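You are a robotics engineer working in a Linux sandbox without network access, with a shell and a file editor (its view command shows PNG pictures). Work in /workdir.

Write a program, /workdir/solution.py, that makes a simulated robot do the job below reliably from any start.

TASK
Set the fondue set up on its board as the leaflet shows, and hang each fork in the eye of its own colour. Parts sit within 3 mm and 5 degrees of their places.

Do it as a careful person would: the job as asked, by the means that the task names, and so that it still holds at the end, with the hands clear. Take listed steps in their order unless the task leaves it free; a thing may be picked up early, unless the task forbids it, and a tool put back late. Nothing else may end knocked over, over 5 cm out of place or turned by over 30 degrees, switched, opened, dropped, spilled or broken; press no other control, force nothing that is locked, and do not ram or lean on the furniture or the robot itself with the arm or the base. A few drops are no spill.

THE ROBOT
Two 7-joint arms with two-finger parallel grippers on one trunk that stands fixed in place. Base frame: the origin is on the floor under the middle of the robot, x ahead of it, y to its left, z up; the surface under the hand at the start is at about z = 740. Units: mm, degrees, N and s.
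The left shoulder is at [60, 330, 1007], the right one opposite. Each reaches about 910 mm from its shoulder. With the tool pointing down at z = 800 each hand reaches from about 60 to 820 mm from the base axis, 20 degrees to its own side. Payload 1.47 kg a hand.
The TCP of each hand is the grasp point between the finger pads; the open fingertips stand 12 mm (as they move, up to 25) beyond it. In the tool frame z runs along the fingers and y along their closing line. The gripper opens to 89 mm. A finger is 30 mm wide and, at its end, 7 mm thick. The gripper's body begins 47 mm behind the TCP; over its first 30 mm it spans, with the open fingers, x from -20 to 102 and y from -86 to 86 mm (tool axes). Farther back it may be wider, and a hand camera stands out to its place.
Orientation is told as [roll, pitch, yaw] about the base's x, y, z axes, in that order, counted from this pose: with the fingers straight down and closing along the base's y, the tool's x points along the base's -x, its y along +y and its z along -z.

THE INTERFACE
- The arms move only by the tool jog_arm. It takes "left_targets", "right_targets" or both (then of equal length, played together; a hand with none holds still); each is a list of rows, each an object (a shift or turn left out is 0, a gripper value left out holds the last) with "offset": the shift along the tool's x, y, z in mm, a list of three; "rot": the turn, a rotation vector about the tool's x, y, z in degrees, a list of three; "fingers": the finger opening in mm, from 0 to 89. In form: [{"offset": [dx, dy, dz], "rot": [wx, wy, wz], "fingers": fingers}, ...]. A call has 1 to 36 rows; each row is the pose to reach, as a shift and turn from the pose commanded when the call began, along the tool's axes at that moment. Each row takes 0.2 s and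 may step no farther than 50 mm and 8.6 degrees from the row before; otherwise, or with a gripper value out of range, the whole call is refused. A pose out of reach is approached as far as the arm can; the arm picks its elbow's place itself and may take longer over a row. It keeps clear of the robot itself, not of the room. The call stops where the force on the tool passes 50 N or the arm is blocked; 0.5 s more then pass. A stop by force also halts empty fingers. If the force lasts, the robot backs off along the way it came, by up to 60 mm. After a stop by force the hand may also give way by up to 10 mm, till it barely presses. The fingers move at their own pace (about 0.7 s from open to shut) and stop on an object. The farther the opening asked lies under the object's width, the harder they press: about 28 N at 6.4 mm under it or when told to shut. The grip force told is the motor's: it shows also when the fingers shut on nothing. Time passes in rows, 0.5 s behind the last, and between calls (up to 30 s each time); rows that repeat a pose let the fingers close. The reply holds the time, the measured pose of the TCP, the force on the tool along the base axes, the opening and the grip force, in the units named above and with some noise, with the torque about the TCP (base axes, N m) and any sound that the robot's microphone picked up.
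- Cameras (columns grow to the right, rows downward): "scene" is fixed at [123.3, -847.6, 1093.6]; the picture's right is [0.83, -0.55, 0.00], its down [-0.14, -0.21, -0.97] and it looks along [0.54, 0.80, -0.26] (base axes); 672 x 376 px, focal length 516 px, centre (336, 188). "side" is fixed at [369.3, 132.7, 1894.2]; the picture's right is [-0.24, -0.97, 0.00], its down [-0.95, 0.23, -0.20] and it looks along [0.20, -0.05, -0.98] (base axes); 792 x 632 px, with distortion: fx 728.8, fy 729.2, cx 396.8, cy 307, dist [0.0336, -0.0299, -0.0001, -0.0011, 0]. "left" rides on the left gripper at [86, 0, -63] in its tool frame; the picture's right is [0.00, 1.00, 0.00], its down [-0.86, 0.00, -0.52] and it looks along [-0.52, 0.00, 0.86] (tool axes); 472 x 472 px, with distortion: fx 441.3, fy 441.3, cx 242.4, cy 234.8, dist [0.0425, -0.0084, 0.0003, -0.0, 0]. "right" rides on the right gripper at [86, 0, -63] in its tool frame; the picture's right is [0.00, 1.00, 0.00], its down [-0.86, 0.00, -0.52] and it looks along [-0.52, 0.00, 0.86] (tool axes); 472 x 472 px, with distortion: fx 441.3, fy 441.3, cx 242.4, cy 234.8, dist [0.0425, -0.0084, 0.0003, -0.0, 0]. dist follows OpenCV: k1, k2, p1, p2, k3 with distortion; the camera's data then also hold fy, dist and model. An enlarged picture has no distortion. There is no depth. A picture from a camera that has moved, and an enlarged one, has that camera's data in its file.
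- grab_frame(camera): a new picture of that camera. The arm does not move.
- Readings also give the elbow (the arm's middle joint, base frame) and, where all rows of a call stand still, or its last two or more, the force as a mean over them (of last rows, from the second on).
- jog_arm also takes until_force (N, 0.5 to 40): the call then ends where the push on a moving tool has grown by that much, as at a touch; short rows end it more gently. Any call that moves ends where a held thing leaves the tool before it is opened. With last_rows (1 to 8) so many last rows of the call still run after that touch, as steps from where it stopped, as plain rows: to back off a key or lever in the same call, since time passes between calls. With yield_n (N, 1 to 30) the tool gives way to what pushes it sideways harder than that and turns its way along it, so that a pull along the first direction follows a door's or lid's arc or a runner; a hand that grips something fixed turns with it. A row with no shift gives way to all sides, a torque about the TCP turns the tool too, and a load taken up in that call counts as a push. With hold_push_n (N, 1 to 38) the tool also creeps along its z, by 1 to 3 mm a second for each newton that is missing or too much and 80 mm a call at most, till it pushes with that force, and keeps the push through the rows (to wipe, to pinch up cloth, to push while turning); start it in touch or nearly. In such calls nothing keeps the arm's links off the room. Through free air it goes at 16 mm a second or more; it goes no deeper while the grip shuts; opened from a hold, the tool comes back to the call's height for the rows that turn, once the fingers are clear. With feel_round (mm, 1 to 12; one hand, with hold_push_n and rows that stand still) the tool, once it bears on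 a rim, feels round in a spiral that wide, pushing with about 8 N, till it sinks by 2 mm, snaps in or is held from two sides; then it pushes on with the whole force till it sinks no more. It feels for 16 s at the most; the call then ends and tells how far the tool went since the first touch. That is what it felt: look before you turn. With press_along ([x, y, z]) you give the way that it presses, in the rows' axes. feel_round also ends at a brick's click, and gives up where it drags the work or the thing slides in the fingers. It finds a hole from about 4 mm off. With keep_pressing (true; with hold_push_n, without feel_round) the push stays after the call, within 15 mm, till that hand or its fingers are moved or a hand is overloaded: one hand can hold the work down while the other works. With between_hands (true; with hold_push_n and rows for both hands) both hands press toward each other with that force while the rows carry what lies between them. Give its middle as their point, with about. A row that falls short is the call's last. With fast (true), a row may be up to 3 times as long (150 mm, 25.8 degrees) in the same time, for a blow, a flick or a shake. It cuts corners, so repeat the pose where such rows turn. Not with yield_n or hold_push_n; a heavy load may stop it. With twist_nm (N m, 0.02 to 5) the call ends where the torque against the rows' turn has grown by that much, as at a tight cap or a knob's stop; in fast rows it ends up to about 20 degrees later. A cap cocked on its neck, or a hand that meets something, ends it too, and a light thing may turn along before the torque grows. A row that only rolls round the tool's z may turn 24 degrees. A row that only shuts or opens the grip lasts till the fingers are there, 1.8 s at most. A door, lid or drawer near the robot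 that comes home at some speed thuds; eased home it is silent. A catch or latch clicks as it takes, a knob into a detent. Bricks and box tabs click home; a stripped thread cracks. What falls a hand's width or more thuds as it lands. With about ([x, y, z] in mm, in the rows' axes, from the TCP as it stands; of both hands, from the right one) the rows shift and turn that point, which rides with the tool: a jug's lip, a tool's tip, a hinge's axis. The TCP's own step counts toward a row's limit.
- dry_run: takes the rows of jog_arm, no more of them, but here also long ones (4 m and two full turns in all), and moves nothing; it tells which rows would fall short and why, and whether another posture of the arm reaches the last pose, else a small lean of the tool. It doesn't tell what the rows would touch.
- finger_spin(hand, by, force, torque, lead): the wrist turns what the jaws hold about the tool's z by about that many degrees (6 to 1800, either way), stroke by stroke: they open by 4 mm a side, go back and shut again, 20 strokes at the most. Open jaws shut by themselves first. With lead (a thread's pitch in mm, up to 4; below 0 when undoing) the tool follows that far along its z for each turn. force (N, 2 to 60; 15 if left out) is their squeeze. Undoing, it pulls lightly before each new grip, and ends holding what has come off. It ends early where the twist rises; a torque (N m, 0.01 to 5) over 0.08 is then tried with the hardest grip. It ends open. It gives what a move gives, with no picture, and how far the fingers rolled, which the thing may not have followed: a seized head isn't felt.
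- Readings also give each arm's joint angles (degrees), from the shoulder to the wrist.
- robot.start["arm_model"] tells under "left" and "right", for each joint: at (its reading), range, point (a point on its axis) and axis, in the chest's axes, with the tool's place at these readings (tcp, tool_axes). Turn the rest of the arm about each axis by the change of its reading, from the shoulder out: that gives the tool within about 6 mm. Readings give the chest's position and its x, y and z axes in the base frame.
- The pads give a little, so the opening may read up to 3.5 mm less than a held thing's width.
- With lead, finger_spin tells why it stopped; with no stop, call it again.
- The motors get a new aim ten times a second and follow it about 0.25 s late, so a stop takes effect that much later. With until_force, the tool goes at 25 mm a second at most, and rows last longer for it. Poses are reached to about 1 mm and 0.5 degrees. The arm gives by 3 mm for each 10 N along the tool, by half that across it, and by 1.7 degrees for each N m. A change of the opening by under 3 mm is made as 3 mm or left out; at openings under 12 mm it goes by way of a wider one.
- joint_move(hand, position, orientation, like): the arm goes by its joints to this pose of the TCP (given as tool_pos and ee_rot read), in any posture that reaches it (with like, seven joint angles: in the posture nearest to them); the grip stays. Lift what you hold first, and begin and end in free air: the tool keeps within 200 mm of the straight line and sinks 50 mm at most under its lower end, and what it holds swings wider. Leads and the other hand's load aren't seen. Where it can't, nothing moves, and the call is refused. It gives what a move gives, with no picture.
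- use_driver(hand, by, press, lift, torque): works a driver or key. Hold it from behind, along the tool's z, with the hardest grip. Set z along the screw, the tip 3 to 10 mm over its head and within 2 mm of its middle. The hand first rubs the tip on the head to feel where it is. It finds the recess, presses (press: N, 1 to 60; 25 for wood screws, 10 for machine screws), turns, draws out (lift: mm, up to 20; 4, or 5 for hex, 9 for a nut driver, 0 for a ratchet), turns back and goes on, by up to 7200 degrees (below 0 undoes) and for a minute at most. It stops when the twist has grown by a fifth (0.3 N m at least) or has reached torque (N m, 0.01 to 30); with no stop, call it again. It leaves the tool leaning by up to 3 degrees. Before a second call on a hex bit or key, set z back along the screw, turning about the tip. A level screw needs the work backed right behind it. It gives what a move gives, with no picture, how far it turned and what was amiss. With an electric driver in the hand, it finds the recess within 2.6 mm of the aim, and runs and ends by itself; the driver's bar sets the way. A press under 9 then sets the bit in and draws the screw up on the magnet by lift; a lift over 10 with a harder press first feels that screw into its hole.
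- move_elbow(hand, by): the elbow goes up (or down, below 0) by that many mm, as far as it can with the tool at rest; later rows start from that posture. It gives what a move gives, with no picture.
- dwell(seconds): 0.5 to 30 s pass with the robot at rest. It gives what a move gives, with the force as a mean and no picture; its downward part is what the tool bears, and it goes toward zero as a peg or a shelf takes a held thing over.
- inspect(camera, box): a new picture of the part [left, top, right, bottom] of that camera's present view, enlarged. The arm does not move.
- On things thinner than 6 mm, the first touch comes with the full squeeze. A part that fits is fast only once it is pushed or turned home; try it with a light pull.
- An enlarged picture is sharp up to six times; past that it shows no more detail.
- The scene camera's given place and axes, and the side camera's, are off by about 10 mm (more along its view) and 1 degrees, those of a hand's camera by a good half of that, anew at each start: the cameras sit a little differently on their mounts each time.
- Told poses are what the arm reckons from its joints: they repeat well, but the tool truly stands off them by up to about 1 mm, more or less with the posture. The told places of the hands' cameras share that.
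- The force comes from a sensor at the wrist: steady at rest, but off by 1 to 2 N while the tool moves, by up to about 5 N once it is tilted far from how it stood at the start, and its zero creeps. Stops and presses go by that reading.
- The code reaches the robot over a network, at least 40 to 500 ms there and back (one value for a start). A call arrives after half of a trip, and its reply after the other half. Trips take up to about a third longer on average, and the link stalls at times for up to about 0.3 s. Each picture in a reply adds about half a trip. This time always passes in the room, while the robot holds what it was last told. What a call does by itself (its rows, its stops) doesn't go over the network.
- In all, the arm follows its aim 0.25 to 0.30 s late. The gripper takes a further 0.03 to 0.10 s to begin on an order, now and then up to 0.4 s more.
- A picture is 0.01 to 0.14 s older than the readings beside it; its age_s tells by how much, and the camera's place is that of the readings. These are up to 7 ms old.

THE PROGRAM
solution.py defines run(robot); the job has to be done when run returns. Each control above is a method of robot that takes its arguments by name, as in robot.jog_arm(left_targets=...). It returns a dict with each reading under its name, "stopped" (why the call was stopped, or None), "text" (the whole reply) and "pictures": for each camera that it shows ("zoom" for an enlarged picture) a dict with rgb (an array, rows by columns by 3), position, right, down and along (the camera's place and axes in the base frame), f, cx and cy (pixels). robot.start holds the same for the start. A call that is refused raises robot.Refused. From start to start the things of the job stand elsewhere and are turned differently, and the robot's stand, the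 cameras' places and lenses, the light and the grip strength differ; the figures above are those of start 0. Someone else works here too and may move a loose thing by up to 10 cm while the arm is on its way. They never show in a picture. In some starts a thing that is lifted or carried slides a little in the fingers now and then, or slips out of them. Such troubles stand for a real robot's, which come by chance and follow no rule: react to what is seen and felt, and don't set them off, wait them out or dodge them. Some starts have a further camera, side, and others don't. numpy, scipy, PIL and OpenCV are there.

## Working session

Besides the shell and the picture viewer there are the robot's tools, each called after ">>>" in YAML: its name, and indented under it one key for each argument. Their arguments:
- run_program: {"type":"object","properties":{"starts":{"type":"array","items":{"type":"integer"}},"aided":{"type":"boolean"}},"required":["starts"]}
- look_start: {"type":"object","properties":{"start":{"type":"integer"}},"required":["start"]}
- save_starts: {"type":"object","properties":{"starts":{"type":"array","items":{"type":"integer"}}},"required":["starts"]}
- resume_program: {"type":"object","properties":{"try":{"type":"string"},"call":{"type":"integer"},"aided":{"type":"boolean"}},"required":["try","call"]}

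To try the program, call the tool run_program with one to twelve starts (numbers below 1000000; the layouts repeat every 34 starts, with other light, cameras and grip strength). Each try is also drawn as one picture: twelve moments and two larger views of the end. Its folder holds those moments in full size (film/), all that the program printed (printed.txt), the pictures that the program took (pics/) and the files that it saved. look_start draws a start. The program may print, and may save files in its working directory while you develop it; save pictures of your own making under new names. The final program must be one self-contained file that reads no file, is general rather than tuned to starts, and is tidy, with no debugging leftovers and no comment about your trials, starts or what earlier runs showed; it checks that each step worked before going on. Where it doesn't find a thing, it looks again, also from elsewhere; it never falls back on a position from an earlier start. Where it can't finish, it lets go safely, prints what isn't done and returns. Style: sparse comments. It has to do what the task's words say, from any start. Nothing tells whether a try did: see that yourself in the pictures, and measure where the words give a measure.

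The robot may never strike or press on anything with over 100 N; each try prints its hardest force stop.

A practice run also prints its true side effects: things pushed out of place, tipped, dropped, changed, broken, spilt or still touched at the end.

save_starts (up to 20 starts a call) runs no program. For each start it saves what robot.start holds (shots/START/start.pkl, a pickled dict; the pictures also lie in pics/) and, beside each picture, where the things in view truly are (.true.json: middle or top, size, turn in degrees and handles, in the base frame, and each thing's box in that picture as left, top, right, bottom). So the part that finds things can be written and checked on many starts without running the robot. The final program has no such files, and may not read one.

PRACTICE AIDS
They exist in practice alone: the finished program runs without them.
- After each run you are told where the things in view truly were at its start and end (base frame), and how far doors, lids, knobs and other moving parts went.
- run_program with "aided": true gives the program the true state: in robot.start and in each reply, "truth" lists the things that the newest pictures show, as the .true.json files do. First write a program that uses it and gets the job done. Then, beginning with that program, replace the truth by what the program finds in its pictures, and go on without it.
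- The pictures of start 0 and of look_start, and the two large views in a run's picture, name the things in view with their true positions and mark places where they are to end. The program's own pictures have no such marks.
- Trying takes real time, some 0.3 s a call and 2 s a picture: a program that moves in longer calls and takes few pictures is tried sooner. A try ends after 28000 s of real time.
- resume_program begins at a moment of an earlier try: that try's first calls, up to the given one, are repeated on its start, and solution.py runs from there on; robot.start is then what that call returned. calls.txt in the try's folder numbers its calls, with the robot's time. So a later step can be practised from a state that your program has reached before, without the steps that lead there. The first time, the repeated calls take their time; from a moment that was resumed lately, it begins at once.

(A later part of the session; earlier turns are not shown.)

```bash
cd /workdir && cat src/e_things.py
```

```text
# ---------------------------------------------------------------- grips and things

LYING = turn("y", -90)


@dataclass(eq=False)
class Grip:
    cost: float
    pose: np.ndarray  # of the tool, in the thing's frame
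    width: float  # between the pads
    opening: float  # that clears the thing

    def clears(self, pose):
        """Whether the fingers are above the table when the thing has this pose."""
        tips = [(x, 0, fingertip(self.width)) for x in (15, -15)]
        return apply(pose @ self.pose, tips)[:, 2].min() > TABLE + 0.6


def pinch(bearing, tilt, low, top, width):
    """The tool's pose across a part's z axis; the pads bear on it between the heights low and top."""
    angle = np.radians(tilt)
    back = np.clip(0.4 * (top - low) / np.tan(max(angle, 0.01)), 7, 15 * np.cos(angle))
    return turn("z", bearing) @ shift(-back, 0, low) @ pointing(0, tilt) @ shift(15, 0, -fingertip(width))


def round_grips(low, top, width, opening, tilts):
    return [Grip(0.35 * tilt, pinch(bearing, tilt, low, top, width), width, opening)
            for bearing in range(-180, 180, 15) for tilt in tilts]


def ring_grips():
    depths = [(0, -9, 0), (4, -9, 12), (9, -9, 24), (8, 0.8, 0)]
    return [Grip(cost, turn("z", lug + angle) @ shift(46.2) @ pinch(bearing, tilt, low, 7, 15), 14.5, 27)
            for lug in (90, 210, 330) for angle in (45, 60, 75) for bearing in (90, -90) for cost, low, tilt in depths]


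def pot_grips():
    """Grips on the rim. They cost more where the camera looks away from the pot, and on the side of the fork tree."""
    rim = shift(63.5, 0, 68) @ turn("y", 10)
    return [Grip(0.45 * abs(tilt - 12) + 0.03 * abs(angle) + 8 * (angle * bearing > 7200) + 7 * (angle < -30),
                 turn("z", 180 + angle) @ rim @ pinch(bearing, tilt, -24 - tilt / 5, 0, 6), 7.5, 26)
            for angle in range(-135, 136, 15) for bearing in (90, -90) for tilt in (0, 15, 30)]


def end_grips(height, width, opening, depths, tilts):
    """Grips on a rod that lies with its x axis up; the camera looks along it, past its upper end."""
    return [Grip(abs(tilt - tilts[0]) + 2 * (depths[0] - depth),
                 shift(-depth, 0, height) @ pointing(180, tilt) @ shift(-15, 0, -fingertip(width)), width, opening)
            for tilt in tilts for depth in depths]


def cross_grips(heights, width, opening, depths):
    """Grips from above on a lying rod."""
    return [Grip(0.3 * tilt + 3 * i + 2 * (depths[0] - depth),
                 shift(z=height) @ inverse(LYING) @ pinch(bearing, tilt, -depth, 6, width), width, opening)
            for i, height in enumerate(heights) for depth in depths for bearing in (0, 180) for tilt in (0, 15, 30, 45)]


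def lengthwise_grips():
    """Grips on the two ends of a lying leg, for when it has rolled against something or out of easy reach."""
    rises = [(tilt, back, back * np.tan(np.radians(tilt))) for tilt in (0, 8, 14, 20, 28, 38, 50, 58)
             for back in range(0, 28, 3) if back < 30 * np.cos(np.radians(tilt)) - 1]
    return [Grip(6 + 0.1 * tilt + 0.6 * rise ** 2 + 0.3 * abs(back - 15) * (tilt < 10) + 8 * (back == 0),
                 shift(z=40) @ inverse(LYING) @ turn("z", side) @ shift(-back, 0, -5) @ pointing(0, tilt)
                 @ shift(15, 0, -fingertip(80)), 80, 89)
            for side in (90, -90) for tilt, back, rise in rises if rise < 6.2]


def waist_grips(height, width):
    """Grips on a round part that lies over; they close on its level diameter, about which it is then righted."""
    return [Grip(0.4 * abs(aside) + 1.5 * (8 - depth),
                 shift(z=height) @ pointing(bearing, tilt) @ shift(aside, 0, depth - fingertip(width)),
                 width, width + 16)
            for bearing in (0, 180) for tilt in range(-180, 180, 10) for depth in (8, 4) for aside in (0, 9, -9)]


def rests(shape, height=0.0, pose=np.eye(4)):
    """(pose at x = y = 0, looks) on the table and on the board."""
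    return [(shift(z=TABLE + height) @ pose, shape), (shift(z=TABLE + BOARD_TOP + height) @ pose, shape.bare)]


def tipped_rests(shape, colour, radius, centre, heights):
    """The rests of a round part that lies over, from its centre's height at each lean. Its sides mirror the table."""
    found = []
    for lean, height in heights.items():
        pose = turn("y", -lean) @ shift(z=-centre)
        inner, outer = (apply(inverse(pose), discs(0, r, count=12)) for r in (0.5 * radius, 1.3 * radius + 8))
        paint = [("not table", inner), (colour, inner), ("table", outer)]
        found += rests(replace(shape, paint=paint, reach=radius * (lean < 180), contrast=0.62), height, pose)
    return found


@dataclass
class Rod:
    """What more there is to a long thing, which is stood up in the hand if it lies."""

    tail: Shape  # tells one end from the other
    end_grips: list


@dataclass(eq=False)
class Kind:
    shape: Shape
    radius: float
    extent: tuple  # along its z axis
    centre: float  # the height on its axis about which it is sought
    engage: float  # how deep it goes into its place
    grips: list  # while it stands
    rests: list  # the ways in which it may lie; the first is how it is laid out
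    lying_grips: list = ()  # families of grips in which it can be moved while it lies over
    weight: float = 0.5
    period: float = 0.0  # the turn that brings it into the same place again; 0 if any will do
    sure: float = 0.67  # edges that agree as well as this are its own
    rod: Rod = None

    @property
    def hangs(self):
        return self.extent[0] < 0

    @property
    def sweep(self):
        return 126 if self.shape is POT else self.radius

    def depth(self, pose):
        """How far it reaches below its origin."""
        return self.radius * np.sin(np.radians(lean_of(pose))) - min(np.multiply(self.extent, pose[2, 2]))

    def unrolled(self, pose):
        """The pose in the turn about its own axis that the grips reckon with, if that turn does not show."""
        if self.period or lean_of(pose) < 8:
            return pose
        return unrolled(pose) if lean_of(pose) < 172 else pose @ turn("z", yaw_of(pose))

    def middle(self, pose):
        return apply(pose, [(30 * (self.shape is POT), 0, self.centre)])[0]

    def viewpoint(self, pose, tool):
        view = viewpoint(self.middle(pose), tool, 200 + self.sweep * 0.8)
        return at_height(view, max(view[2, 3], TABLE + 170, tool[2, 3] + 60))

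    def axis(self, pose, count):
        return apply(pose, np.outer(np.linspace(*self.extent, count), (0, 0, 1)))

    def balls(self, pose):
        return np.c_[self.axis(pose, 7), np.full(7, self.radius + 8)]

    def prisms(self, pose, lower=0.0):
        a, b = self.axis(pose, 2)
        top = max(a[2], b[2]) + self.radius * np.sin(np.radians(lean_of(pose))) - lower
        prisms = [rod(a, b, self.radius, top)]
        if self.shape is POT:
            prisms.append(rod(*apply(pose, [(75, 0, 58), (115, 0, 58)]), 12, top + lower))
        return prisms


@dataclass(eq=False)
class Thing:
    name: str
    kind: Kind
    place: np.ndarray  # in the board's frame
    pose: np.ndarray = None  # while it is loose and in sight
    looks: Shape = None  # as it lies there
    sits: np.ndarray = None  # in the board's frame, once it is in place
    holder: list = field(default_factory=list)
    misses: list = field(default_factory=list)  # (hand, pose of its grip) of the tries that came to nothing
    placings: int = 0

    def fits(self, pose, board):
        distance, angle = apart(turned_like(board @ self.place, pose, self.kind.period), pose)
        return distance < 2.6 and angle < (2.5 if self.placings < 3 else 4)

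    def settle(self, pose, board):
        """Records that it sits in its place, if this pose is near enough to that."""
        if self.fits(pose, board):
            self.sits = inverse(board) @ pose
        return self.sits is not None


def fondue_set(board):
    """The things in the leaflet's order; of like things, the far ones come first."""
    def far_first(at):
        return -apply(board, [(*at, 0)])[0, :2] @ (1, 0.5)

    def stove(z, yaw=0):
        return standing(STOVE_X, 0, z, yaw)

    def fork(shape):
        ends = end_grips(29.5, 12.5, 22, (10.8, 8, 5.3, 4), (60, 64, 56, 68, 52))
        grips = [replace(grip, pose=turn("z", yaw) @ grip.pose) for yaw in range(0, 360, 15) for grip in ends[::4]]
        shaft = [replace(grip, cost=grip.cost + 15) for grip in cross_grips((-60, -85, -110), 3.6, 14, (5.3, 4))]
        return Kind(shape, 6.5, (-150, 35), 0, 115, grips, rests(shape, RACK, LYING)[:1] + rests(shape, 6.5, LYING),
                    [cross_grips((-15, -28, 5, 22), 12.5, 22, (8, 5.3, 4)), shaft], sure=0.6, rod=Rod(SHAFT, ends))

    bowl = Kind(BOWL, 29, (0, 26), 18, 6, round_grips(9, 25, 57.5, 74, (0, 12, 24, 36)),
                rests(BOWL) + tipped_rests(BOWL, "wood", 29, 18, {90: 29, 180: 8}), [waist_grips(13, 57.5)])
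    tin = Kind(TIN, 23.5, (0, 32), 22, 23, round_grips(24.5, 31.5, 46.5, 62, (0, 10, 20, 30)),
               rests(TIN) + tipped_rests(TIN, "not wood", 23.5, 22, {90: 23.5, 180: 10}), [waist_grips(16, 46.5)])
    cover = Kind(COVER, 29, (0, 14), 10, 10, round_grips(2.5, 13, 57.5, 74, (0, 12, 24, 33)),
                 rests(COVER) + tipped_rests(COVER, "wood", 29, 10, {90: 29, 180: 4}), [waist_grips(5.5, 57.5)])
    snuffer = Kind(SNUFFER, 19, (0, 24), 11, 6, round_grips(12, 23, 15.5, 32, (0, 12, 24, 36, 46)),
                   rests(SNUFFER) + tipped_rests(SNUFFER, "not wood", 19, 11, {129: 13.1, 180: 13}),
                   [waist_grips(7.5, 37.5)])
    leg = Kind(LEG, 6, (0, 80), 35, 18, round_grips(46, 70, 11.5, 28, (12, 24, 36, 48, 57)),
               rests(LEG_IN_BLOCK, 5)[:1] + rests(LEG_LYING, 6, LYING @ shift(z=-35)) + rests(LEG),
               [cross_grips((35, 20, 55), 11.5, 28, (4.8, 3.5)), lengthwise_grips()],
               sure=0.48, rod=Rod(PIN, end_grips(62, 11.5, 28, (4.8, 3.5), (52, 48, 56, 60, 44))))
    ring = Kind(RING, 74, (0, 8), 6, 10, ring_grips(), rests(RING, 12)[:1] + rests(RING), weight=1, period=120)
    pot = Kind(POT, 66, (0, 69), 48, 10, pot_grips(), rests(POT), weight=4.5, period=360)
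    guard = Kind(GUARD, 68, (0, 26), 18, 10, round_grips(13.5, 25, 78.5, 89, (0, 10, 20, 30)), rests(GUARD), weight=1)
    forks = {colour: fork(fork_shape(colour)) for colour in EYES}
    return [Thing("burner bowl", bowl, stove(20)), Thing("fuel tin", tin, stove(24)),
            Thing("burner cover", cover, stove(46)), Thing("snuffer", snuffer, stove(54)),
            *[Thing(f"leg {i + 1}", leg, shift(*at, 20)) for i, at in enumerate(sorted(SOCKETS, key=far_first))],
            Thing("stove ring", ring, stove(90)), Thing("pot", pot, stove(90, -90)),
            Thing("splash guard", guard, stove(149)),
            *[Thing(f"{colour} fork", forks[colour], shift(*EYES[colour], EYE_TOP + 35))
              for colour in sorted(EYES, key=lambda colour: far_first(EYES[colour]))]]
```

```bash
cd /workdir && sed -n 290,548p src/f_job.py
```

```text
                    with suppress(OutOfReach):
                        yield self.examine(thing, here, [view])

    def examine(self, thing, guesses, earlier=()):
        """Looks from two sides at guesses (pose, looks) for one spot; gives a finding if the thing may be there."""
        pose, looks = guesses[0]
        kind, board = thing.kind, self.board
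        target, distance = kind.middle(pose), 230 + 0.5 * kind.sweep
        first = self.view_of(target, distance, None, -45, 58)
        views = [*earlier, first, self.view_of(target, distance, [first.hand], 45, 58)]
        if offset(pose, board @ thing.place) < 40:
            board = self.measure_board(views[-1], [(looks, pose)])
            others = [(looks, pose)] + self.placed(board)
            board = at_height(refine(views[-2:], BOARD, board, (3, 3, 3, 0, 0, 0.5), frame(target), others), TABLE)
        others, bare = [(self.scene(), board)], kind.shape.bare
        free = locate(views, looks, pose, kind.centre, 35 if earlier else 6, others)
        roughs = [free] + [guess[0] for guess in guesses]
        fits = [(1 if self.borne(thing, fit) else 0.85, fit, own)
                for fit, own in self.at_rest(views, thing, roughs, others)]
        if self.borne(thing, free) and not any(alike(fit[1], free, kind.centre, 6, 2.5) for fit in fits):
            fits.append((0.8 if kind.rod else 0.9, free, replace(looks.bare, contrast=1)))
        fits = [(weight * sum(view.evidence(bare, fit, others) for view in views),
                 agreement(views, own if own.contrast < 1 else own.bare, fit, others), own)
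                for weight, fit, own in fits if self.possible(thing, fit)]
        fits = [fit for fit in fits if fit[1].edges > 0.8 * kind.sure and fit[1].quality > 0.6]
        if not fits:
            return None
        _, seen, looks = max(fits, key=lambda fit: fit[0])
        return Finding(replace(seen, pose=self.oriented(views, kind, kind.unrolled(seen.pose))), looks, board, views)

    def at_rest(self, views, thing, roughs, others):
        """(pose, looks) for each usual way of lying that looks like one of the rough poses."""
        kind, place, tried = thing.kind, self.board @ thing.place, []
        for rough, (rest, looks) in itertools.product(roughs, self.rests(thing)):
            centre, height = (rough @ shift(z=kind.centre))[None, :3, 3], (rest @ shift(z=kind.centre))[2, 3]
            at = views[0].ground(views[0].project(centre), height)[0]
            pose = standing(*at[:2], 0, yaw_of(kind.unrolled(rough))) @ rest
            sunk = offset(pose, place) < 10 and 1 < place[2, 3] - pose[2, 3] < 10
            known = any(own is looks and max(apart(other, pose)) < 2 for other, own in tried)
            if alike(pose, rough, kind.centre, 25, 12) and not sunk and not known:
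                tried.append((pose, looks))
                pose = track(views[-1], looks, pose, level(looks, 4, 2), level(looks, 2, 2), others=others).pose
                yield refine(views, looks, pose, level(looks, 2, 2), frame(kind.middle(pose)), others), looks

    def borne(self, thing, pose):
        """Whether the thing could rest so: not in the table, and not in the air."""
        kind = thing.kind
        axis, girth = kind.axis(pose, 12), (2 if kind.hangs else kind.radius) * np.sin(np.radians(lean_of(pose)))
        heights = axis[:, 2] - girth - TABLE
        propped = room_gaps(axis, kind.radius, self.obstacles(but=thing)).min() < 8
        return heights.min() > -4 - girth / 2 and (propped or (heights.max() < 12 if kind.rod else heights.min() < 5))

    def possible(self, thing, pose):
        """Whether the pose is over the table, and not that of another thing, a fixture or a picture on the leaflet."""
        kind, (board, tree, leaflet, *others) = thing.kind, self.fixtures()
        middle, axis = kind.middle(pose), kind.axis(pose, 12)
        steep_fork = kind.hangs and abs(lean_of(pose) - 90) > 30  # the leaflet's margin looks like one
        others += grown([leaflet], 20 * steep_fork)
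        loose = [other for other in self.things if other is not thing and other.sits is None and other.pose is not None]
        others += [prism for other in loose for prism in other.kind.prisms(other.pose)]
        if (middle[0] < self.brink - 25 or room_gaps(axis + (0, 0, 5), 0, [board]).min() <= 0
                or room_gaps(middle[None], min(9, kind.radius - 6), others)[0] <= 0
                or (not kind.rod and room_gaps(middle[None] * (1, 1, 0), 5, [tree])[0] <= 0)):
            return False
        return not any(other.kind is kind and length(kind.middle(self.board @ other.sits) - middle) < 10
                       for other in self.things if other.sits is not None)

    def confirm(self, view, thing, span):
        """Measures a loose thing anew."""
        looks, others = thing.looks, [(self.scene(), self.board)]
        seen = track(view, looks, thing.pose, level(looks, span, span / 2), level(looks, 3, 2), others=others)
        if seen.edges < 0.4 or seen.paint < 0.5 or self.oriented([view], thing.kind, seen.pose, 0.15) is not seen.pose:
            raise Setback("it is not as it was")
        thing.pose = seen.pose

    def verify(self, view, thing, pose):
        """Whether one picture leaves no doubt that the thing sits in its place, near this pose."""
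        looks = thing.kind.shape.bare
        board = self.weighed(self.measure_board(view, [(looks, pose)]), thing.kind)
        others = [(self.scene(), board)]
        seen = track(view, looks, pose, level(looks, 3, 4), level(looks, 2, 2), others=others)
        free = track(view, looks, seen.pose, (8, 8, 6, 0, 0, 0), (4, 4, 4, 5, 5, 3), others=others)
        return seen.edges > max(0.5, free.edges - 0.06) and seen.paint > 0.45 and thing.settle(seen.pose, board)


def alike(a, b, centre, distance, angle):
    """Whether two poses have nearly the same axis, and the same point at this height on it."""
    relative = inverse(a @ shift(z=centre)) @ b @ shift(z=centre)
    return length(relative[:3, 3]) < distance and lean_of(relative) < angle


def swung(view, kind, pose, merit):
    """The best fit of a held rod that has swung between the pads; the pose has its upper end about right."""
    end = frame(kind.axis(pose, 2)[1], view.tool[:3, :3])
    poses = swings(end, pose, np.outer(np.arange(-18, 18, 0.5), (0, 0, 0, 0, 1, 0)))
    return refine([view], kind.shape, max(poses, key=merit), (3, 1, 3, 0.4, 2, 0.4), end)


def trails(view, kind, held):
    """Whether a thing that is held by its rim has tipped so far that it touches down."""
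    span, spread = (0, 0, 4, 44, 12, 0), (3, 3, 3, 3, 3, 3)
    pose = track(view, kind.shape.bare, view.tool @ held, span, spread, view.tool @ shift(z=12), lever=50).pose
    return lean_of(pose) > 14 and pose[2, 3] - kind.depth(pose) < TABLE + 18


def likeness(a, b):
    """From 1 for two poses of the tool that put the fingers in the same places, down to 0."""
    tips = (apply(a, [(0, 0, 22)]) - apply(b, [(0, 0, 22)]))[0] * (1, 1, 4)
    return ramp(length(tips) + 40 * length(np.cross(a[:3, 1], b[:3, 1])) + 15 * length(a[:3, 2] - b[:3, 2]), 40, 0)


def carry_way(start, goal, radius, obstacles, brink):
    """Points for the underside of a load. They keep it low and over bare table, where a fall does little harm."""
    t, aside = np.linspace(0, 1, 9)[:, None], unit(np.cross(goal - start, (0, 0, 1)))
    ways = np.array([start + (goal - start) * t + aside * 3 * t * (1 - t) * (a + (b - a) * t)
                     for a, b in itertools.product(range(-300, 301, 60), repeat=2)]) * (1, 1, 0)
    steps, levels = np.diff(ways, axis=1), TABLE + np.arange(45, 330, 10)
    ground = ways[:, :-1, None] + steps[:, :, None] * np.linspace(0, 1, 4)[:, None]
    points = ground[..., None, :] + np.outer(levels, (0, 0, 1))
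    clear = (room_gaps(points, 22, grown(obstacles, radius)) > 0) & (room_gaps(points + (0, 0, 150), 95, obstacles) > 0)
    heights = levels[(~clear[..., :-1]).sum(-1).max(-1)]
    risks = 60 * (room_gaps(ground, radius, obstacles) < 10) + 200 * ramp(ground[..., 0], brink + 150, brink + 40)
    best = (length(steps) * (heights - TABLE + 30 + risks.mean(-1))).sum(1).argmin()
    ways[best, :, 2] = np.maximum(np.r_[start[2], heights[best]], np.r_[heights[best], goal[2]])
    return ways[best]


class Job(Room):
    """Puts the things in their places."""

    def pick_keys(self, thing, grip):
        tool = thing.pose @ grip.pose
        return [thing.kind.viewpoint(thing.pose, tool), tool @ shift(z=-LOOK_BACK), tool]

    def leave_keys(self, thing, goal, tool):
        return [tool, tool @ shift(z=-45), thing.kind.viewpoint(goal, tool)]

    def usable(self, thing, grips):
        """(cost, hand, grip) for the grips that keep the fingers off the table; what has failed costs more."""
        def dread(hand, tool):
            return sum(5 * (other is hand) + 20 * likeness(tool, failed) for other, failed in thing.misses)

        return [(grip.cost + 3 * (hand in self.parked) + dread(hand, thing.pose @ grip.pose), hand, grip)
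                for hand in self.hands for grip in grips if grip.clears(thing.pose)]

    def plan_direct(self, thing):
        if not lies(thing.pose):
            return self.plan_carry(thing, self.board @ thing.place, thing.kind.period, thing.kind.grips)
        return self.plan_lift(thing) if thing.kind.rod else None

    def plan_carry(self, thing, goal, period, grips):
        """One of the grips, and a way to the goal; this may be turned about the vertical by whole periods."""
        kind, start, obstacles, options = thing.kind, thing.pose, self.obstacles(but=thing), []
        attitudes = between(start, turn("z", yaw_of(start) - yaw_of(goal)) @ goal, np.minimum(np.arange(9) / 4, 1))
        hang, sweep = max(map(kind.depth, attitudes)), max(kind.sweep, lies(start) * np.abs(kind.extent).max())
        ends = start[:3, 3] + (0, 0, 50 - hang), goal[:3, 3] + (0, 0, min(kind.engage, 25) + 35 - hang)
        points = carry_way(*ends, sweep, obstacles, self.brink)

        @cache
        def way(spin, lift):
            return np.array([frame(point + (0, 0, hang + lift), (turn("z", spin * i / 8) @ attitude)[:3, :3])
                             for i, (point, attitude) in enumerate(zip(points, attitudes))])

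        for cost, hand, grip in self.usable(thing, grips):
            tool, natural = start @ grip.pose, hand.bearing(goal) - hand.bearing(start)
            swing = abs(wrap(yaw_of(tool) + 180 - hand.bearing(tool)))
            if (swing > 100 and lean_of(tool) < 165 and lean_of(start) < 5) or not grip.clears(goal):
                continue
            first, pick = wrap(yaw_of(goal) - yaw_of(start), period) if period else natural, self.pick_keys(thing, grip)
            for spin in [first + n * (period or 30) for n in range(-2, 3) if abs(first + n * period) < 280]:
                end = at_height(way(spin, 0)[-1], goal[2, 3])
                leave, bother = self.leave_keys(thing, end, end @ grip.pose), 0.04 * swing + 0.03 * abs(spin - natural)
                options += [(cost + bother + 0.3 * lift, hand, (grip, way(spin, lift), end),
                             [*pick, *way(spin, lift) @ grip.pose, *leave]) for lift in (0, 80)]
        return choose(options, [2, 3, 2] + [2] * 8 + [2, 2, 2], grips[0].opening, obstacles)

    def plan_lift(self, thing):
        """A grip on a lying rod, for a hand that can also stand it in its place."""
        grips, options = thing.kind.rod.end_grips, []
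        for (cost, hand, grip), outwards in itertools.product(self.usable(thing, grips), (0, -70, 90)):
            raised = shift(*spot(hand.bearing(thing.pose), outwards), 170) @ thing.pose
            way = [shift(z=50) @ thing.pose, raised]
            keys = self.pick_keys(thing, grip) + [pose @ grip.pose for pose in way]
            risk = max(0, self.brink + 90 - raised[0, 3]) / 5 + abs(outwards) / 40
            options.append((cost + risk, hand, (grip, way, None), keys))
        while options:
            plan = choose(options, [2, 3, 2, 4], grips[0].opening, self.obstacles(but=thing))
            if plan is None or self.plan_stand(plan.hand, thing, plan.choice[0]):
                return plan
            options = [option for option in options if option[1] is not plan.hand]
        return None

    def plan_stand(self, hand, thing, grip):
        """A side from which to bring the thing, upright, over its place."""
        place, obstacles, options = self.board @ thing.place, self.obstacles(but=thing), []
        for swing in range(-105, 106, 15):
            goal = standing(*place[:3, 3], hand.bearing(place) + swing + 180)
            above = shift(z=thing.kind.engage + 10) @ goal
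            before = above @ shift(120, 0, 30)
            tips = segment(*[apply(pose, [(0, 0, thing.kind.extent[0])])[0] for pose in (before, above)], 20)
            if room_gaps(tips, 0, obstacles).min() > 8:
                keys = [before @ grip.pose, above @ grip.pose] + self.leave_keys(thing, goal, goal @ grip.pose)
                options.append((0.1 * abs(swing), hand, None, keys))
        return choose(options, [3, 5, 2, 2], grip.opening, obstacles)

    def free_spots(self, thing, lean, near):
        """Some poses on the table, with this lean, that are clear of everything; the handiest come first."""
        kind, obstacles, spots = thing.kind, self.obstacles(but=thing), []
        for x, y in itertools.product(range(400, 700, 30), range(-540, 541, 30)):
            goal = shift(x, y, TABLE + kind.depth(turn("y", lean))) @ turn("y", -lean)
            free = room_gaps(kind.axis(goal, 8) * (1, 1, 0), kind.sweep, obstacles).min()
            if free > (40 if lean else 25) and x > self.brink + 100:
                spots.append((np.hypot(x - 530, abs(y) - 330) + 0.3 * offset(goal, near), goal))
        return [goal for _, goal in sorted(spots, key=lambda entry: entry[0])[:32:4]]

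    def plan_stopover(self, thing):
        """A way to a spot from which the thing can go on. A tipped part is righted as far as a hand can turn it."""
        kind, start, lean = thing.kind, thing.pose, lean_of(thing.pose)
        families, stages = [kind.grips], [(0, 0, 0)]
        if kind.rod and (kind.hangs or lean > 8):
            families = kind.lying_grips
            stages = [(90, 360, roll) for roll in ((0, 45, -45, 90, -90) if lean < 70 else (0,))]
        elif lies(start):
            families = kind.lying_grips
            stages = [(to, 90, 0) for to in (0, 20, 40, 90) if 45 < lean - to < 112] + [(lean, 360, 0)]
        for to, period, roll in stages:
            thing.pose = start @ turn("z", roll)
            for goal in self.free_spots(thing, to, start):
                plans = [self.plan_carry(thing, goal, period, grips) for grips in families]
                plan = max(filter(None, plans), key=lambda plan: plan.score, default=None)
                if plan and ((to and not kind.rod) or self.plan_direct(replace(thing, pose=plan.choice[2], misses=[]))):
                    return plan
        thing.pose = start
        return None

    def pick(self, plan, thing):
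        """Takes the thing; gives its pose in the tool's frame."""
        hand, grip, planned = plan.hand, plan.choice[0], thing.pose
        self.go(plan)
        hand.width = grip.width
        hand.fingers(grip.opening)
        for step, span in enumerate((12, 5)):
            hand.move(self.pick_keys(thing, grip)[step])
            self.confirm(hand.look(), thing, span)
        if offset(thing.pose, planned) > 9:
            raise Setback("it has been moved")
        tool = thing.pose @ grip.pose
        hand.move(tool @ shift(z=-42))
        if hand.feel(tool, 5, 4) and apart(hand.pose, tool)[0] > 6:
            raise Setback(f"the fingers met something {apart(hand.pose, tool)[0]:.0f} mm short of it")
        hand.fingers(0)
        if not hand.holds:
            raise Setback(f"the fingers closed to {hand.gap:.0f} mm")
        held = inverse(hand.pose) @ thing.pose
        return shift(y=inverse(grip.pose)[1, 3] - held[1, 3]) @ held

    def carry(self, hand, kind, held, way):
        """The ring goes in short stretches: once it tips between the pads, it would sweep the table."""
        for stretch in np.split(way, (1, 2, 4, 6) if kind.shape is RING else ()):
```

```bash
cd /workdir && cat src/c_vision.py
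```

```text
# ---------------------------------------------------------------- vision

CAMERA = shift(86, 0, -63) @ turn("y", -31.11) @ turn("z", 90)
UNSEEN = 0.3  # the score of an edge point that a picture does not show


def ramp(values, zero, one):
    return np.clip((values - zero) / (one - zero), 0, 1)


def sample(image, pixels, mode=cv2.INTER_LINEAR):
    flat = np.float32(pixels).reshape(-1, 2)
    padded = np.resize(flat, (-(-len(flat) // 512) * 512 or 512, 2)).reshape(-1, 512, 2)
    values = cv2.remap(image, padded, None, mode, borderMode=cv2.BORDER_REPLICATE)
    return values.reshape(-1, *image.shape[2:])[:len(flat)].reshape(*pixels.shape[:-1], *image.shape[2:])


def circle(radius, z, count, x=0.0, y=0.0):
    angles = 2 * np.pi * (np.arange(count) + 0.5) / count
    return np.c_[x + radius * np.cos(angles), y + radius * np.sin(angles), np.full(count, z)]


def segment(a, b, count):
    return np.array(a) + np.subtract(b, a) * ((np.arange(count) + 0.5) / count)[:, None]


def flanks(core, along, radius, eye):
    """The two outlines of a round rod with these points and directions of its core."""
    across = np.cross(along, eye - core)
    share = radius / np.maximum(length(across), radius)[:, None]
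    front = core + radius * share * np.cross(unit(across), along)
    return [front + side * radius * np.sqrt(1 - share ** 2) * unit(across) for side in (1, -1)]


@dataclass
class Shape:
    """What a thing looks like, in its own frame."""

    rims: list = field(default_factory=list)  # (radius, z, x, y) of circles about z
    lines: list = field(default_factory=list)  # (from, to)
    tubes: list = field(default_factory=list)  # (inner, outer, low, high, x, y) of solids that hide things
    walls: list = field(default_factory=list)  # (radius, from, to) of cylinders, which are seen in profile
    paint: list = field(default_factory=list)  # (colour, points); the first patch is centred, and leads a search
    reach: float = 0.0  # how far out the features lie that show its turn; 0 if it is round
    period: float = 360.0
    contrast: float = 1.0  # the share of its edges that can be expected to show

    @cached_property
    def bare(self):
        """The same without the table round it."""
        return replace(self, paint=[patch for patch in self.paint if patch[0] != "table"])

    def joined(self, other, pose):
        """The edges of this shape with those of another that stands upright at the pose."""
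        def at(middle):
            return apply(pose, [(*(middle or (0, 0)), 0)])[0, :2]

        up = pose[2, 3]
        return Shape(
            self.rims + [(radius, z + up, *at(middle)) for radius, z, *middle in other.rims],
            self.lines + [apply(pose, line) for line in other.lines],
            self.tubes + [(a, b, low + up, high + up, *at(middle)) for a, b, low, high, *middle in other.tubes],
            self.walls + [(radius, *apply(pose, ends)) for radius, *ends in other.walls],
            reach=self.reach)

    def hides(self, points, eye):
        behind = np.zeros(len(points), bool)
        rays = eye - points
        rise = np.where(np.abs(rays[:, 2]) < 1e-6, 1e-6, rays[:, 2])
        for inner, outer, low, high, *middle in self.tubes:
            ends = np.clip((np.array([[low + 0.3], [high - 0.3]]) - points[:, 2]) / rise, 0, 1)
            near, far = ends.min(0), ends.max(0)
            start, step = points[:, :2] - (middle or (0, 0)), rays[:, :2]
            closest = np.clip(-(start * step).sum(1) / ((step ** 2).sum(1) + 1e-9), near, far)
            radii = [length(start + step * share[:, None]) for share in (closest, near, far)]
            behind |= (far > near) & (radii[0] < outer - 0.15) & (np.maximum(radii[1], radii[2]) > inner + 0.15)
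        return behind

    def outline(self, eye, spacing):
        """Points on the edges that are seen from the eye, and the edges' directions there."""
        lines, points, tangents = list(self.lines), [], []
        for radius, z, *middle in self.rims:
            count = int(np.clip(2 * np.pi * radius / spacing, 12, 120))
            points.append(circle(radius, z, count, *middle))
            tangents.append(np.cross((0, 0, 1), circle(1, 0, count)))
        for radius, *ends in self.walls:
            lines += flanks(np.array(ends), unit(np.subtract(*ends)), radius, eye)
        for a, b in lines:
            way = np.subtract(b, a)
            seen = length(np.cross(way, unit(eye - a)))
            points.append(segment(a, b, int(np.clip(seen / spacing, 1, 30))))
            tangents.append(np.tile(unit(way), (len(points[-1]), 1)))
        points, tangents = np.vstack(points), np.vstack(tangents)
        visible = ~self.hides(points, eye)
        return points[visible], tangents[visible]


@dataclass
class Balls:
    """An arm, as something that is in the way of a camera."""

    balls: np.ndarray

    def hides(self, points, eye):
        return (segment_gaps(self.balls[:, None, :3], points, eye) < self.balls[:, 3:]).any(0)


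@dataclass
class Backdrop:
    """Points on edges behind a thing; what is in line with them cannot be told from them."""

    points: np.ndarray

    def hides(self, points, eye):
        return (unit(points - eye) @ unit(self.points - eye).T).max(1) > np.cos(0.006)


def hidden(points, camera, others):
    """Which points the others, each a (shape, pose), hide from the camera."""
    masks = [other.hides(apply(inverse(pose), points), (inverse(pose) @ camera)[:3, 3]) for other, pose in others]
    return np.any(masks + [np.zeros(len(points), bool)], 0)


class View:
    """One picture of a hand's camera."""

    def __init__(self, picture, hand):
        axes = Rotation.from_matrix(np.transpose([picture[key] for key in ("right", "down", "along")]))
        self.hand, self.gap = hand, hand.gap
        self.tool = frame(hand.pose[:3, 3], axes.as_matrix() @ CAMERA[:3, :3].T)
        self.focus, self.centre = picture["f"], np.float32([picture["cx"], picture["cy"]]) - 0.5
        self.distortion = picture.get("dist", (0, 0))[:2]
        self.rgb = np.float32(picture["rgb"]) / 255
        self.size = np.float32(self.rgb.shape[1::-1])
        self.lab = cv2.GaussianBlur(cv2.cvtColor(self.rgb, cv2.COLOR_RGB2Lab), (0, 0), 0.8)
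        self.maps = {}

    @property
    def camera(self):
        return self.tool @ CAMERA @ self.hand.mount

    def pixels(self, points):
        """Pixels of points in the camera's frame."""
        flat = points[..., :2] / np.maximum(points[..., 2:], 1)
        square = np.minimum(flat[..., :1] ** 2 + flat[..., 1:] ** 2, 1)
        return flat * (self.focus * (1 + square * (self.distortion[0] + self.distortion[1] * square))) + self.centre

    def project(self, points):
        return self.pixels(apply(inverse(self.camera), points))

    def ground(self, pixels, z):
        rays = np.c_[(pixels - self.centre) / self.focus, np.ones(len(pixels))] @ self.camera[:3, :3].T
        return self.camera[:3, 3] + rays * (z - self.camera[2, 3]) / np.minimum(rays[:, 2:], -0.4)

    @property
    def middle(self):
        """The spot of the table in the middle of the picture."""
        return frame(self.ground(self.size[None] / 2, TABLE)[0])

    def grain(self, pose):
        """Millimetres to a pixel at this pose."""
        return length(pose[:3, 3] - self.camera[:3, 3]) / self.focus

    @property
    def finger_depth(self):
        key = self.hand.mount.tobytes()
        if key not in self.maps:
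            self.maps[key] = self.cast_fingers(CAMERA @ self.hand.mount)
        return self.maps[key]

    def cast_fingers(self, mount):
        grid = np.stack(np.meshgrid(*[np.arange(0, n, 2.0) for n in self.size]), -1)
        rays = np.dstack([(grid - self.centre) / self.focus, np.ones(grid.shape[:2])]) @ mount[:3, :3].T
        tip, half, depth = fingertip(self.gap), self.gap / 2, np.full(grid.shape[:2], 1e4, np.float32)
        for side, (thick, end) in itertools.product((1, -1), ((9, tip + 1), (15, tip - 12), (30, tip - 36))):
            corners = np.array([(-16, side * (half - 0.3), -50), (16.5, side * (half + thick), end)])
            hits = (corners[:, None, None] - mount[:3, 3]) / (rays + 1e-9)
            enter, leave = hits.min(0).max(-1), hits.max(0).min(-1)
            depth = np.where((enter < leave) & (enter < depth), np.float32(enter), depth)
        return cv2.erode(depth, np.ones((3, 3)))

    def shows(self, points, pixels):
        inside = (np.minimum(pixels, self.size - 1 - pixels).min(-1) > 3) & (points[..., 2] > 20)
        return inside & (points[..., 2] < sample(self.finger_depth, pixels / 2, cv2.INTER_NEAREST) + 1)

    @cached_property
    def colours(self):
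        rgb = cv2.GaussianBlur(self.rgb, (0, 0), 1) * self.hand.balance
        hue, purity, value = cv2.split(cv2.cvtColor(rgb, cv2.COLOR_RGB2HSV))
        value = value / np.percentile(value[:len(value) * 3 // 5], 60)

        def tint(middle, width, least, most=1.0):
            near = ramp(np.abs(wrap(hue - middle)), 1.4 * width, 0.8 * width) * ramp(value, 0.15, 0.3)
            return near * ramp(purity, least - 0.12, least + 0.05) * ramp(purity, most + 0.13, most)

        maps = {"red": tint(3, 12, 0.52), "yellow": tint(54, 10, 0.68), "green": tint(118, 24, 0.45),
                "blue": tint(216, 24, 0.3), "purple": tint(290, 35, 0.28), "wood": tint(28, 20, 0.33),
                "pale": tint(52, 15, 0.26, 0.55) * ramp(value, 0.5, 0.8), "table": tint(102, 32, 0.16, 0.4),
                "paper": ramp(purity, 0.3, 0.18) * ramp(value, 0.7, 0.95), "dark": ramp(value, 0.62, 0.42),
                "white": ramp(purity, 0.23, 0.16) * ramp(value, 0.85, 1.15)}
        maps["paper"] *= 1 - maps["table"]
        return {name: np.uint8(255 * values) for name, values in maps.items()}

    def edge_field(self, blur):
        """Edge directions as doubled angles, weighed by contrast."""
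        if blur not in self.maps:
            if blur:
                self.maps[blur] = cv2.GaussianBlur(self.edge_field(0), (0, 0), blur) * float(np.hypot(1, blur / 1.8))
            else:
                gx, gy = (cv2.Sobel(self.lab, -1, i, 1 - i, scale=1 / 8) for i in (1, 0))
                power = (gx * gx + gy * gy).sum(-1, keepdims=True) + 2.0 ** 2
                self.maps[0] = np.dstack([(gx * gx - gy * gy).sum(-1), 2 * (gx * gy).sum(-1)]) / power
        return self.maps[blur]

    def facing(self, shape, pose, spacing):
        """The shape's edge points that face this camera, in the shape's frame."""
        return shape.outline((inverse(pose) @ self.camera)[:3, 3], spacing * self.grain(pose))

    def outline(self, shape, pose, others=(), spacing=4.0):
        """The shape's edge points that this picture shows."""
        points, tangents = self.facing(shape, pose, spacing)
        seen = apply(inverse(self.camera) @ pose, points)
        keep = self.shows(seen, self.pixels(seen)) & ~hidden(apply(pose, points), self.camera, others)
        return points[keep], tangents[keep], keep.sum() / max(len(keep), 1)

    def normals(self, relative, points, tangents):
        seen = apply(relative, points)
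        pixels = self.pixels(seen)
        along = unit(self.pixels(seen + 0.2 * tangents @ np.swapaxes(relative[..., :3, :3], -1, -2)) - pixels)
        return seen, pixels, along[..., ::-1] * np.float32((-1, 1))

    def edge_score(self, poses, points, tangents, step=0.0):
        """For each pose: how well the points lie on edges of their own direction, within about the step."""
        if not len(points):
            return np.zeros(len(poses))
        seen, pixels, normal = self.normals(np.float32(inverse(self.camera) @ poses), points, tangents)
        values = sample(self.edge_field(round(0.5 * step / self.grain(poses[len(poses) // 2]))), pixels)
        x, y = normal[..., 0], normal[..., 1]
        agree = np.minimum(values[..., 0] * (x * x - y * y) + values[..., 1] * 2 * x * y, 1)
        return np.where(self.shows(seen, pixels), agree, UNSEEN).mean(-1)

    def evidence(self, shape, pose, others=(), step=0.25, par=UNSEEN):
        """How many edge points bear out the pose, less those that gainsay it; what it hides counts nothing."""
        points, tangents, _ = self.outline(shape, pose, others)
        return len(points) * (self.edge_score(pose[None], points, tangents, step)[0] - par)

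    def paint_scores(self, poses, paint):
        """For each pose and patch of paint: how many of its points have the colour, and how many are shown."""
        relative, hits, counts = np.float32(inverse(self.camera) @ poses), [], []
        for colour, points in paint:
            seen = np.float32(apply(relative, points))
            pixels = self.pixels(seen)
            shown = self.shows(seen, pixels)
            values = sample(self.colours[colour.split()[-1]], pixels) / np.float32(255)
            hits.append(((1 - values if colour.startswith("not") else values) * shown).mean(-1))
            counts.append(shown.mean(-1))
        return np.array(hits), np.array(counts)

    def edge_points(self, relative, points, tangents, window):
        """Where the nearest strong edges cross the points' normals: pixels, normals and weights."""
        _, pixels, normal = self.normals(relative, points, tangents)
        steps = np.arange(-window - 1, window + 1.01, 0.5)
        profiles = sample(self.lab, pixels[:, None] + normal[:, None] * steps[:, None], cv2.INTER_CUBIC)
        slope, steps = length(profiles[:, 2:] - profiles[:, :-2]), steps[2:-2]
        before, here, after = slope[:, :-2], slope[:, 1:-1], slope[:, 2:]
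        merit = np.sqrt(here) * ((here >= after) & (here > before)) * np.exp(-(steps / window) ** 2 * 1.5)
        pick = np.arange(len(points)), merit.argmax(1)
        bend = np.minimum(before[pick] - 2 * here[pick] + after[pick], -1e-6)
        moves = steps[pick[1]] + np.clip(0.25 * (before[pick] - after[pick]) / bend, -0.5, 0.5)
        return pixels + normal * moves[:, None], normal, (merit[pick] > 0) * ramp(here[pick], 1, 6)


def paint_score(views, poses, shape):
    hits, counts = np.sum([view.paint_scores(poses, shape.paint) for view in views], 0)
    return (hits / np.maximum(counts, 0.6)).mean(0)


def adjust(views, shape, arrange, spread, others=(), windows=(4, 2.5, 1.5)):
    """Fits numbers to the edges. arrange(numbers) gives the shape's pose and a correction of the camera."""
    numbers, spread = np.zeros(len(spread)), np.maximum(spread, 1e-4)
    for window in windows:
        pose, correction = arrange(numbers)
        matches = []
        for view in views:
            points, tangents, _ = view.outline(shape, pose, others)
            if len(points):
                relative = inverse(view.camera @ correction) @ pose
                matches.append((view, points, *view.edge_points(relative, points, tangents, window)))
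        if not matches:
            break

        def misses(trial):
            pose, correction = arrange(trial)
            return np.concatenate([((view.pixels(apply(inverse(view.camera @ correction) @ pose, points)) - goal)
                                    * normal).sum(1) for view, points, goal, normal, _ in matches])

        weights = np.concatenate([match[-1] for match in matches])
        for _ in range(4):
            miss = misses(numbers)
            slopes = np.transpose([misses(numbers + 0.01 * axis) - miss for axis in np.eye(len(spread))]) / 0.01
            trust = 0.2 * weights / (1 + (miss / (0.3 * window)) ** 2)
            normal_matrix = slopes.T @ (slopes * trust[:, None]) + np.diag(spread ** -2.0)
            numbers = numbers - np.linalg.solve(normal_matrix, slopes.T @ (trust * miss) + numbers / spread ** 2)
    return numbers


@dataclass
class Sighting:
    pose: np.ndarray
    edges: float
    paint: float
    share: float

    @property
    def quality(self):
        return (self.edges + self.paint) / 2 * min(1, 0.4 + self.share)


def swings(pivot, pose, sixes):
    """The pose moved by each of the sixes, in the pivot's frame."""
    return pivot @ nudge(sixes) @ inverse(pivot) @ pose


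def refine(views, shape, pose, spread, pivot, others=()):
    six = adjust(views, shape, lambda six: (swings(pivot, pose, six), np.eye(4)), spread, others)
    return swings(pivot, pose, six)


def judge(view, shape, pose, others=()):
    points, tangents, share = view.outline(shape, pose, others)
    edges = view.edge_score(pose[None], points, tangents)[0] / shape.contrast
    if not shape.paint:
        return Sighting(pose, edges, 1.0, share)
    hits, counts = view.paint_scores(pose[None], shape.paint)
    return Sighting(pose, edges, hits.sum() / max(counts.sum(), 0.5), share)


def track(view, shape, pose, span, spread, pivot=None, others=(), lever=None):
    """The best pose within the span of the given one, fitted as freely as the spread allows."""
    pivot = shift(*pose[:3, 3]) if pivot is None else pivot
    span = np.array(span, float)
    scale = np.r_[1, 1, 1, np.full(3, np.radians(1) * (lever or shape.reach or 1))]
    step = max(1.2 * view.grain(pose), (np.prod((2 * span * scale)[span > 0]) / 2500) ** (1 / max(1, (span > 0).sum())))
    while span.any():
        points, tangents, _ = view.outline(shape, pose, others)
        thin = max(1, len(points) // 90)
        counts = np.ceil(span * scale / step).astype(int)
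        sixes = np.array(list(itertools.product(*[np.linspace(-s, s, 2 * n + 1) for s, n in zip(span, counts)])))
        poses = swings(pivot, pose, sixes)
        scores = view.edge_score(poses, points[::thin], tangents[::thin], step)
        if shape.paint:
            scores = scores + 0.5 * paint_score([view], poses, shape)
        pose = poses[(scores - 0.03 * length(sixes / np.maximum(span, 1e-6))).argmax()]
        span, step = (span > 0) * 1.5 * step / scale * (step > 2.5 * view.grain(pose)), step / 3
    return judge(view, shape, refine([view], shape, pose, spread, pivot, others), others)


def level(shape, distance, angle, rise=0.0):
    return np.array([distance, distance, rise, 0, 0, angle if shape.reach else 0])


def search(view, shape, rest, count, taken=()):
    """Sightings of the shape anywhere outside the taken prisms; rest is how it would lie at x = y = 0."""
    height = apply(rest, shape.paint[0][1])[:, 2].mean()
    corners = view.ground(np.array([(0, 0), (0, 1), (1, 0), (1, 1)]) * view.size, height)[:, :2]
    low, high = corners.min(0), corners.max(0)
    step = max(2.0, np.sqrt(np.prod(high - low)) / 170)
    grid = np.stack(np.meshgrid(*[np.arange(a, b, step) for a, b in zip(low, high)]), -1).reshape(-1, 2)
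    grid = grid[room_gaps(np.c_[grid, np.full(len(grid), rest[2, 3] + 5)], 0, taken) > 3]
    places = np.tile(np.eye(4), (len(grid), 1, 1))
    places[:, :2, 3] = grid
    places = places[view.paint_scores(places @ rest, shape.paint[:1])[0][0] > 0.3]
    if not len(places):
        return []
    places = places[::len(places) // 6000 + 1]
    turns = np.array([turn("z", yaw) @ rest for yaw in np.arange(0, shape.period if shape.reach else 1, 12)])
    poses = (places[:, None] @ turns).reshape(-1, 4, 4)
    scores = np.concatenate([paint_score([view], poses[i:i + 8000], shape) for i in range(0, len(poses), 8000)])
    best = np.argsort(-scores)[:4000]
    points, tangents = shape.outline(apply(inverse(rest), [(0, 0, TABLE + 2000)])[0], 3.0)
    thin = max(1, len(points) // 60)
    poses = poses[best]
    scores = scores[best] + 0.7 * view.edge_score(poses, points[::thin], tangents[::thin], step)
    sightings = []
    while len(sightings) < count and scores.max() > 0.5:
        pose = poses[scores.argmax()]
        sightings.append(track(view, shape, pose, level(shape, 6, 8), level(shape, 5, 5)))
        alike = np.abs(poses[:, :3, :3] - pose[:3, :3]).max((1, 2)) < 0.7
        scores[(length(poses[:, :2, 3] - pose[:2, 3]) < 18) & alike] = 0
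    return sightings


def locate(views, shape, pose, centre, rise, others):
    """Fits a pose to views from several sides, free in all ways; rise is how far up the first view's ray it may be."""
    random, pivot = np.random.default_rng(0), shift(z=centre)
    ray = (views[0].camera - pose @ pivot)[:3, 3]
    poses = np.tile(pose, (9000, 1, 1))
    poses[:, :3, 3] += np.outer(rise * (random.exponential(size=len(poses)) - 0.3), ray / ray[2])
    for step, swing in ((7, 24), (5, 12), (3, 6), (1.5, 3)):
        sixes = random.normal(size=(len(poses), 6)) * np.repeat((step, swing), 3) * random.random((len(poses), 1))
        poses = poses @ pivot @ nudge(sixes) @ inverse(pivot)
        scores = 0.7 * paint_score(views, poses, shape) - np.maximum(0, TABLE + 3 - (poses @ pivot)[:, 2, 3]) / 20
        for view in views:
            points, tangents = view.facing(shape, pose, 5)
            thin = max(1, len(points) // 45)
            scores += view.edge_score(poses, points[::thin], tangents[::thin], step) / len(views)
        poses = np.repeat(poses[np.argsort(-scores)[:20]], 150, 0)
        pose = poses[0]
    return refine(views, shape, pose, (3, 3, 3, 3, 3, 3), pose @ pivot, others)


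def agreement(views, shape, pose, others=()):
    """How well all the pictures together bear out the shape at this pose."""
    outlines = [(view, *view.outline(shape, pose, others)) for view in views]
    shown = [(view.edge_score(pose[None], points, tangents, 3)[0], len(points), share)
             for view, points, tangents, share in outlines if share > 0.3]
    if not shown:
        return Sighting(pose, 0.0, 0.0, 0.0)
    edges, weights, shares = np.transpose(shown)
    paint = paint_score(views, pose[None], shape)[0]
    return Sighting(pose, np.average(edges, weights=weights) / shape.contrast, paint, shares.sum())


def best_painted(views, shape, pose, stages, least_x=0.0):
    """The level pose near this one whose paint agrees best, and how well; a stage is (spans, steps) in x, y and yaw."""
    for spans, steps in stages:
        grid = itertools.product(*[np.arange(-span, span + 1, step) for span, step in zip(spans, steps)])
        poses = swings(pose, pose, np.array([(x, y, 0, 0, 0, yaw) for x, y, yaw in grid], float))
        poses[:, 0, 3] = np.maximum(poses[:, 0, 3], least_x)
        scores = np.concatenate([paint_score(views, poses[i:i + 8000], shape) for i in range(0, len(poses), 8000)])
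        pose = poses[scores.argmax()]
    return pose, scores.max()


def viewpoint(target, attitude, distance):
    """The pose of a tool with this attitude that has the target in plain view of its camera."""
    return frame(target, attitude[:3, :3]) @ frame(-apply(CAMERA, [(0, -0.1 * distance, distance)])[0])


def white_balance(view):
    """Gains that give the table, which fills most of the view, its usual green."""
    middle = np.median(view.rgb[:280].reshape(-1, 3), 0)
    return np.float32(np.clip(np.array([0.86, 1, 0.72]) * middle[1] / middle, 0.8, 1.25))


def table_edge(views):
    """The x of the nearest line that lies mostly on the table."""
    lines = np.array([shift(x, 0, TABLE) for x in range(200, 480, 4)])
    paint = [("table", segment((0, -500, 0), (0, 500, 0), 50))]
    hits, counts = np.sum([view.paint_scores(lines, paint) for view in views], 0)[:, 0]
    return lines[np.argmax(hits > 0.5 * counts + 0.05), 0, 3]


def calibrate(views, shape, poses, guess):
    """The correction of the camera's mount and the shape's pose that agree with all views; also the misfit."""
    spread = np.array([8, 8, 8, 0.8, 0.8, 0.8, 20, 20, 3])
    points = [view.outline(shape, pose, spacing=12)[0] for view, pose in zip(views, poses)]
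    goals = [view.project(apply(pose, own)) for view, pose, own in zip(views, poses, points)]

    def arrange(numbers):
        return guess @ standing(numbers[6], numbers[7], 0, numbers[8]), nudge(numbers[:6])

    def misses(numbers):
        pose, correction = arrange(numbers)
        return np.concatenate([view.pixels(apply(inverse(view.camera @ correction) @ pose, own)) - goal
                               for view, own, goal in zip(views, points, goals)]).ravel()

    rough = least_squares(lambda x: np.r_[0.1 * misses(x), x / spread], np.zeros(9), diff_step=1e-3).x
    fine = adjust(views, shape, lambda x: arrange(rough + x), spread, windows=(4, 3, 2, 1.5, 1.5))
    return (*arrange(rough + fine), np.sqrt(np.mean(misses(rough) ** 2)))


def squint(views, distance):
    """A turn of the camera about what it sees at this distance that centres it between the open fingers."""
    asides = []
    for view in map(copy, views):
        view.maps = {view.hand.mount.tobytes(): np.full_like(view.finger_depth, 1e4)}
        pose = track(view, FINGERTIPS, view.tool, (4, 4, 4, 0, 0, 0), (4, 4, 4, 0, 0, 0)).pose
        asides.append((inverse(view.tool) @ pose)[1, 3])
    return shift(z=distance) @ turn("y", np.degrees(np.median(asides) / (distance - 130))) @ shift(z=-distance)
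```

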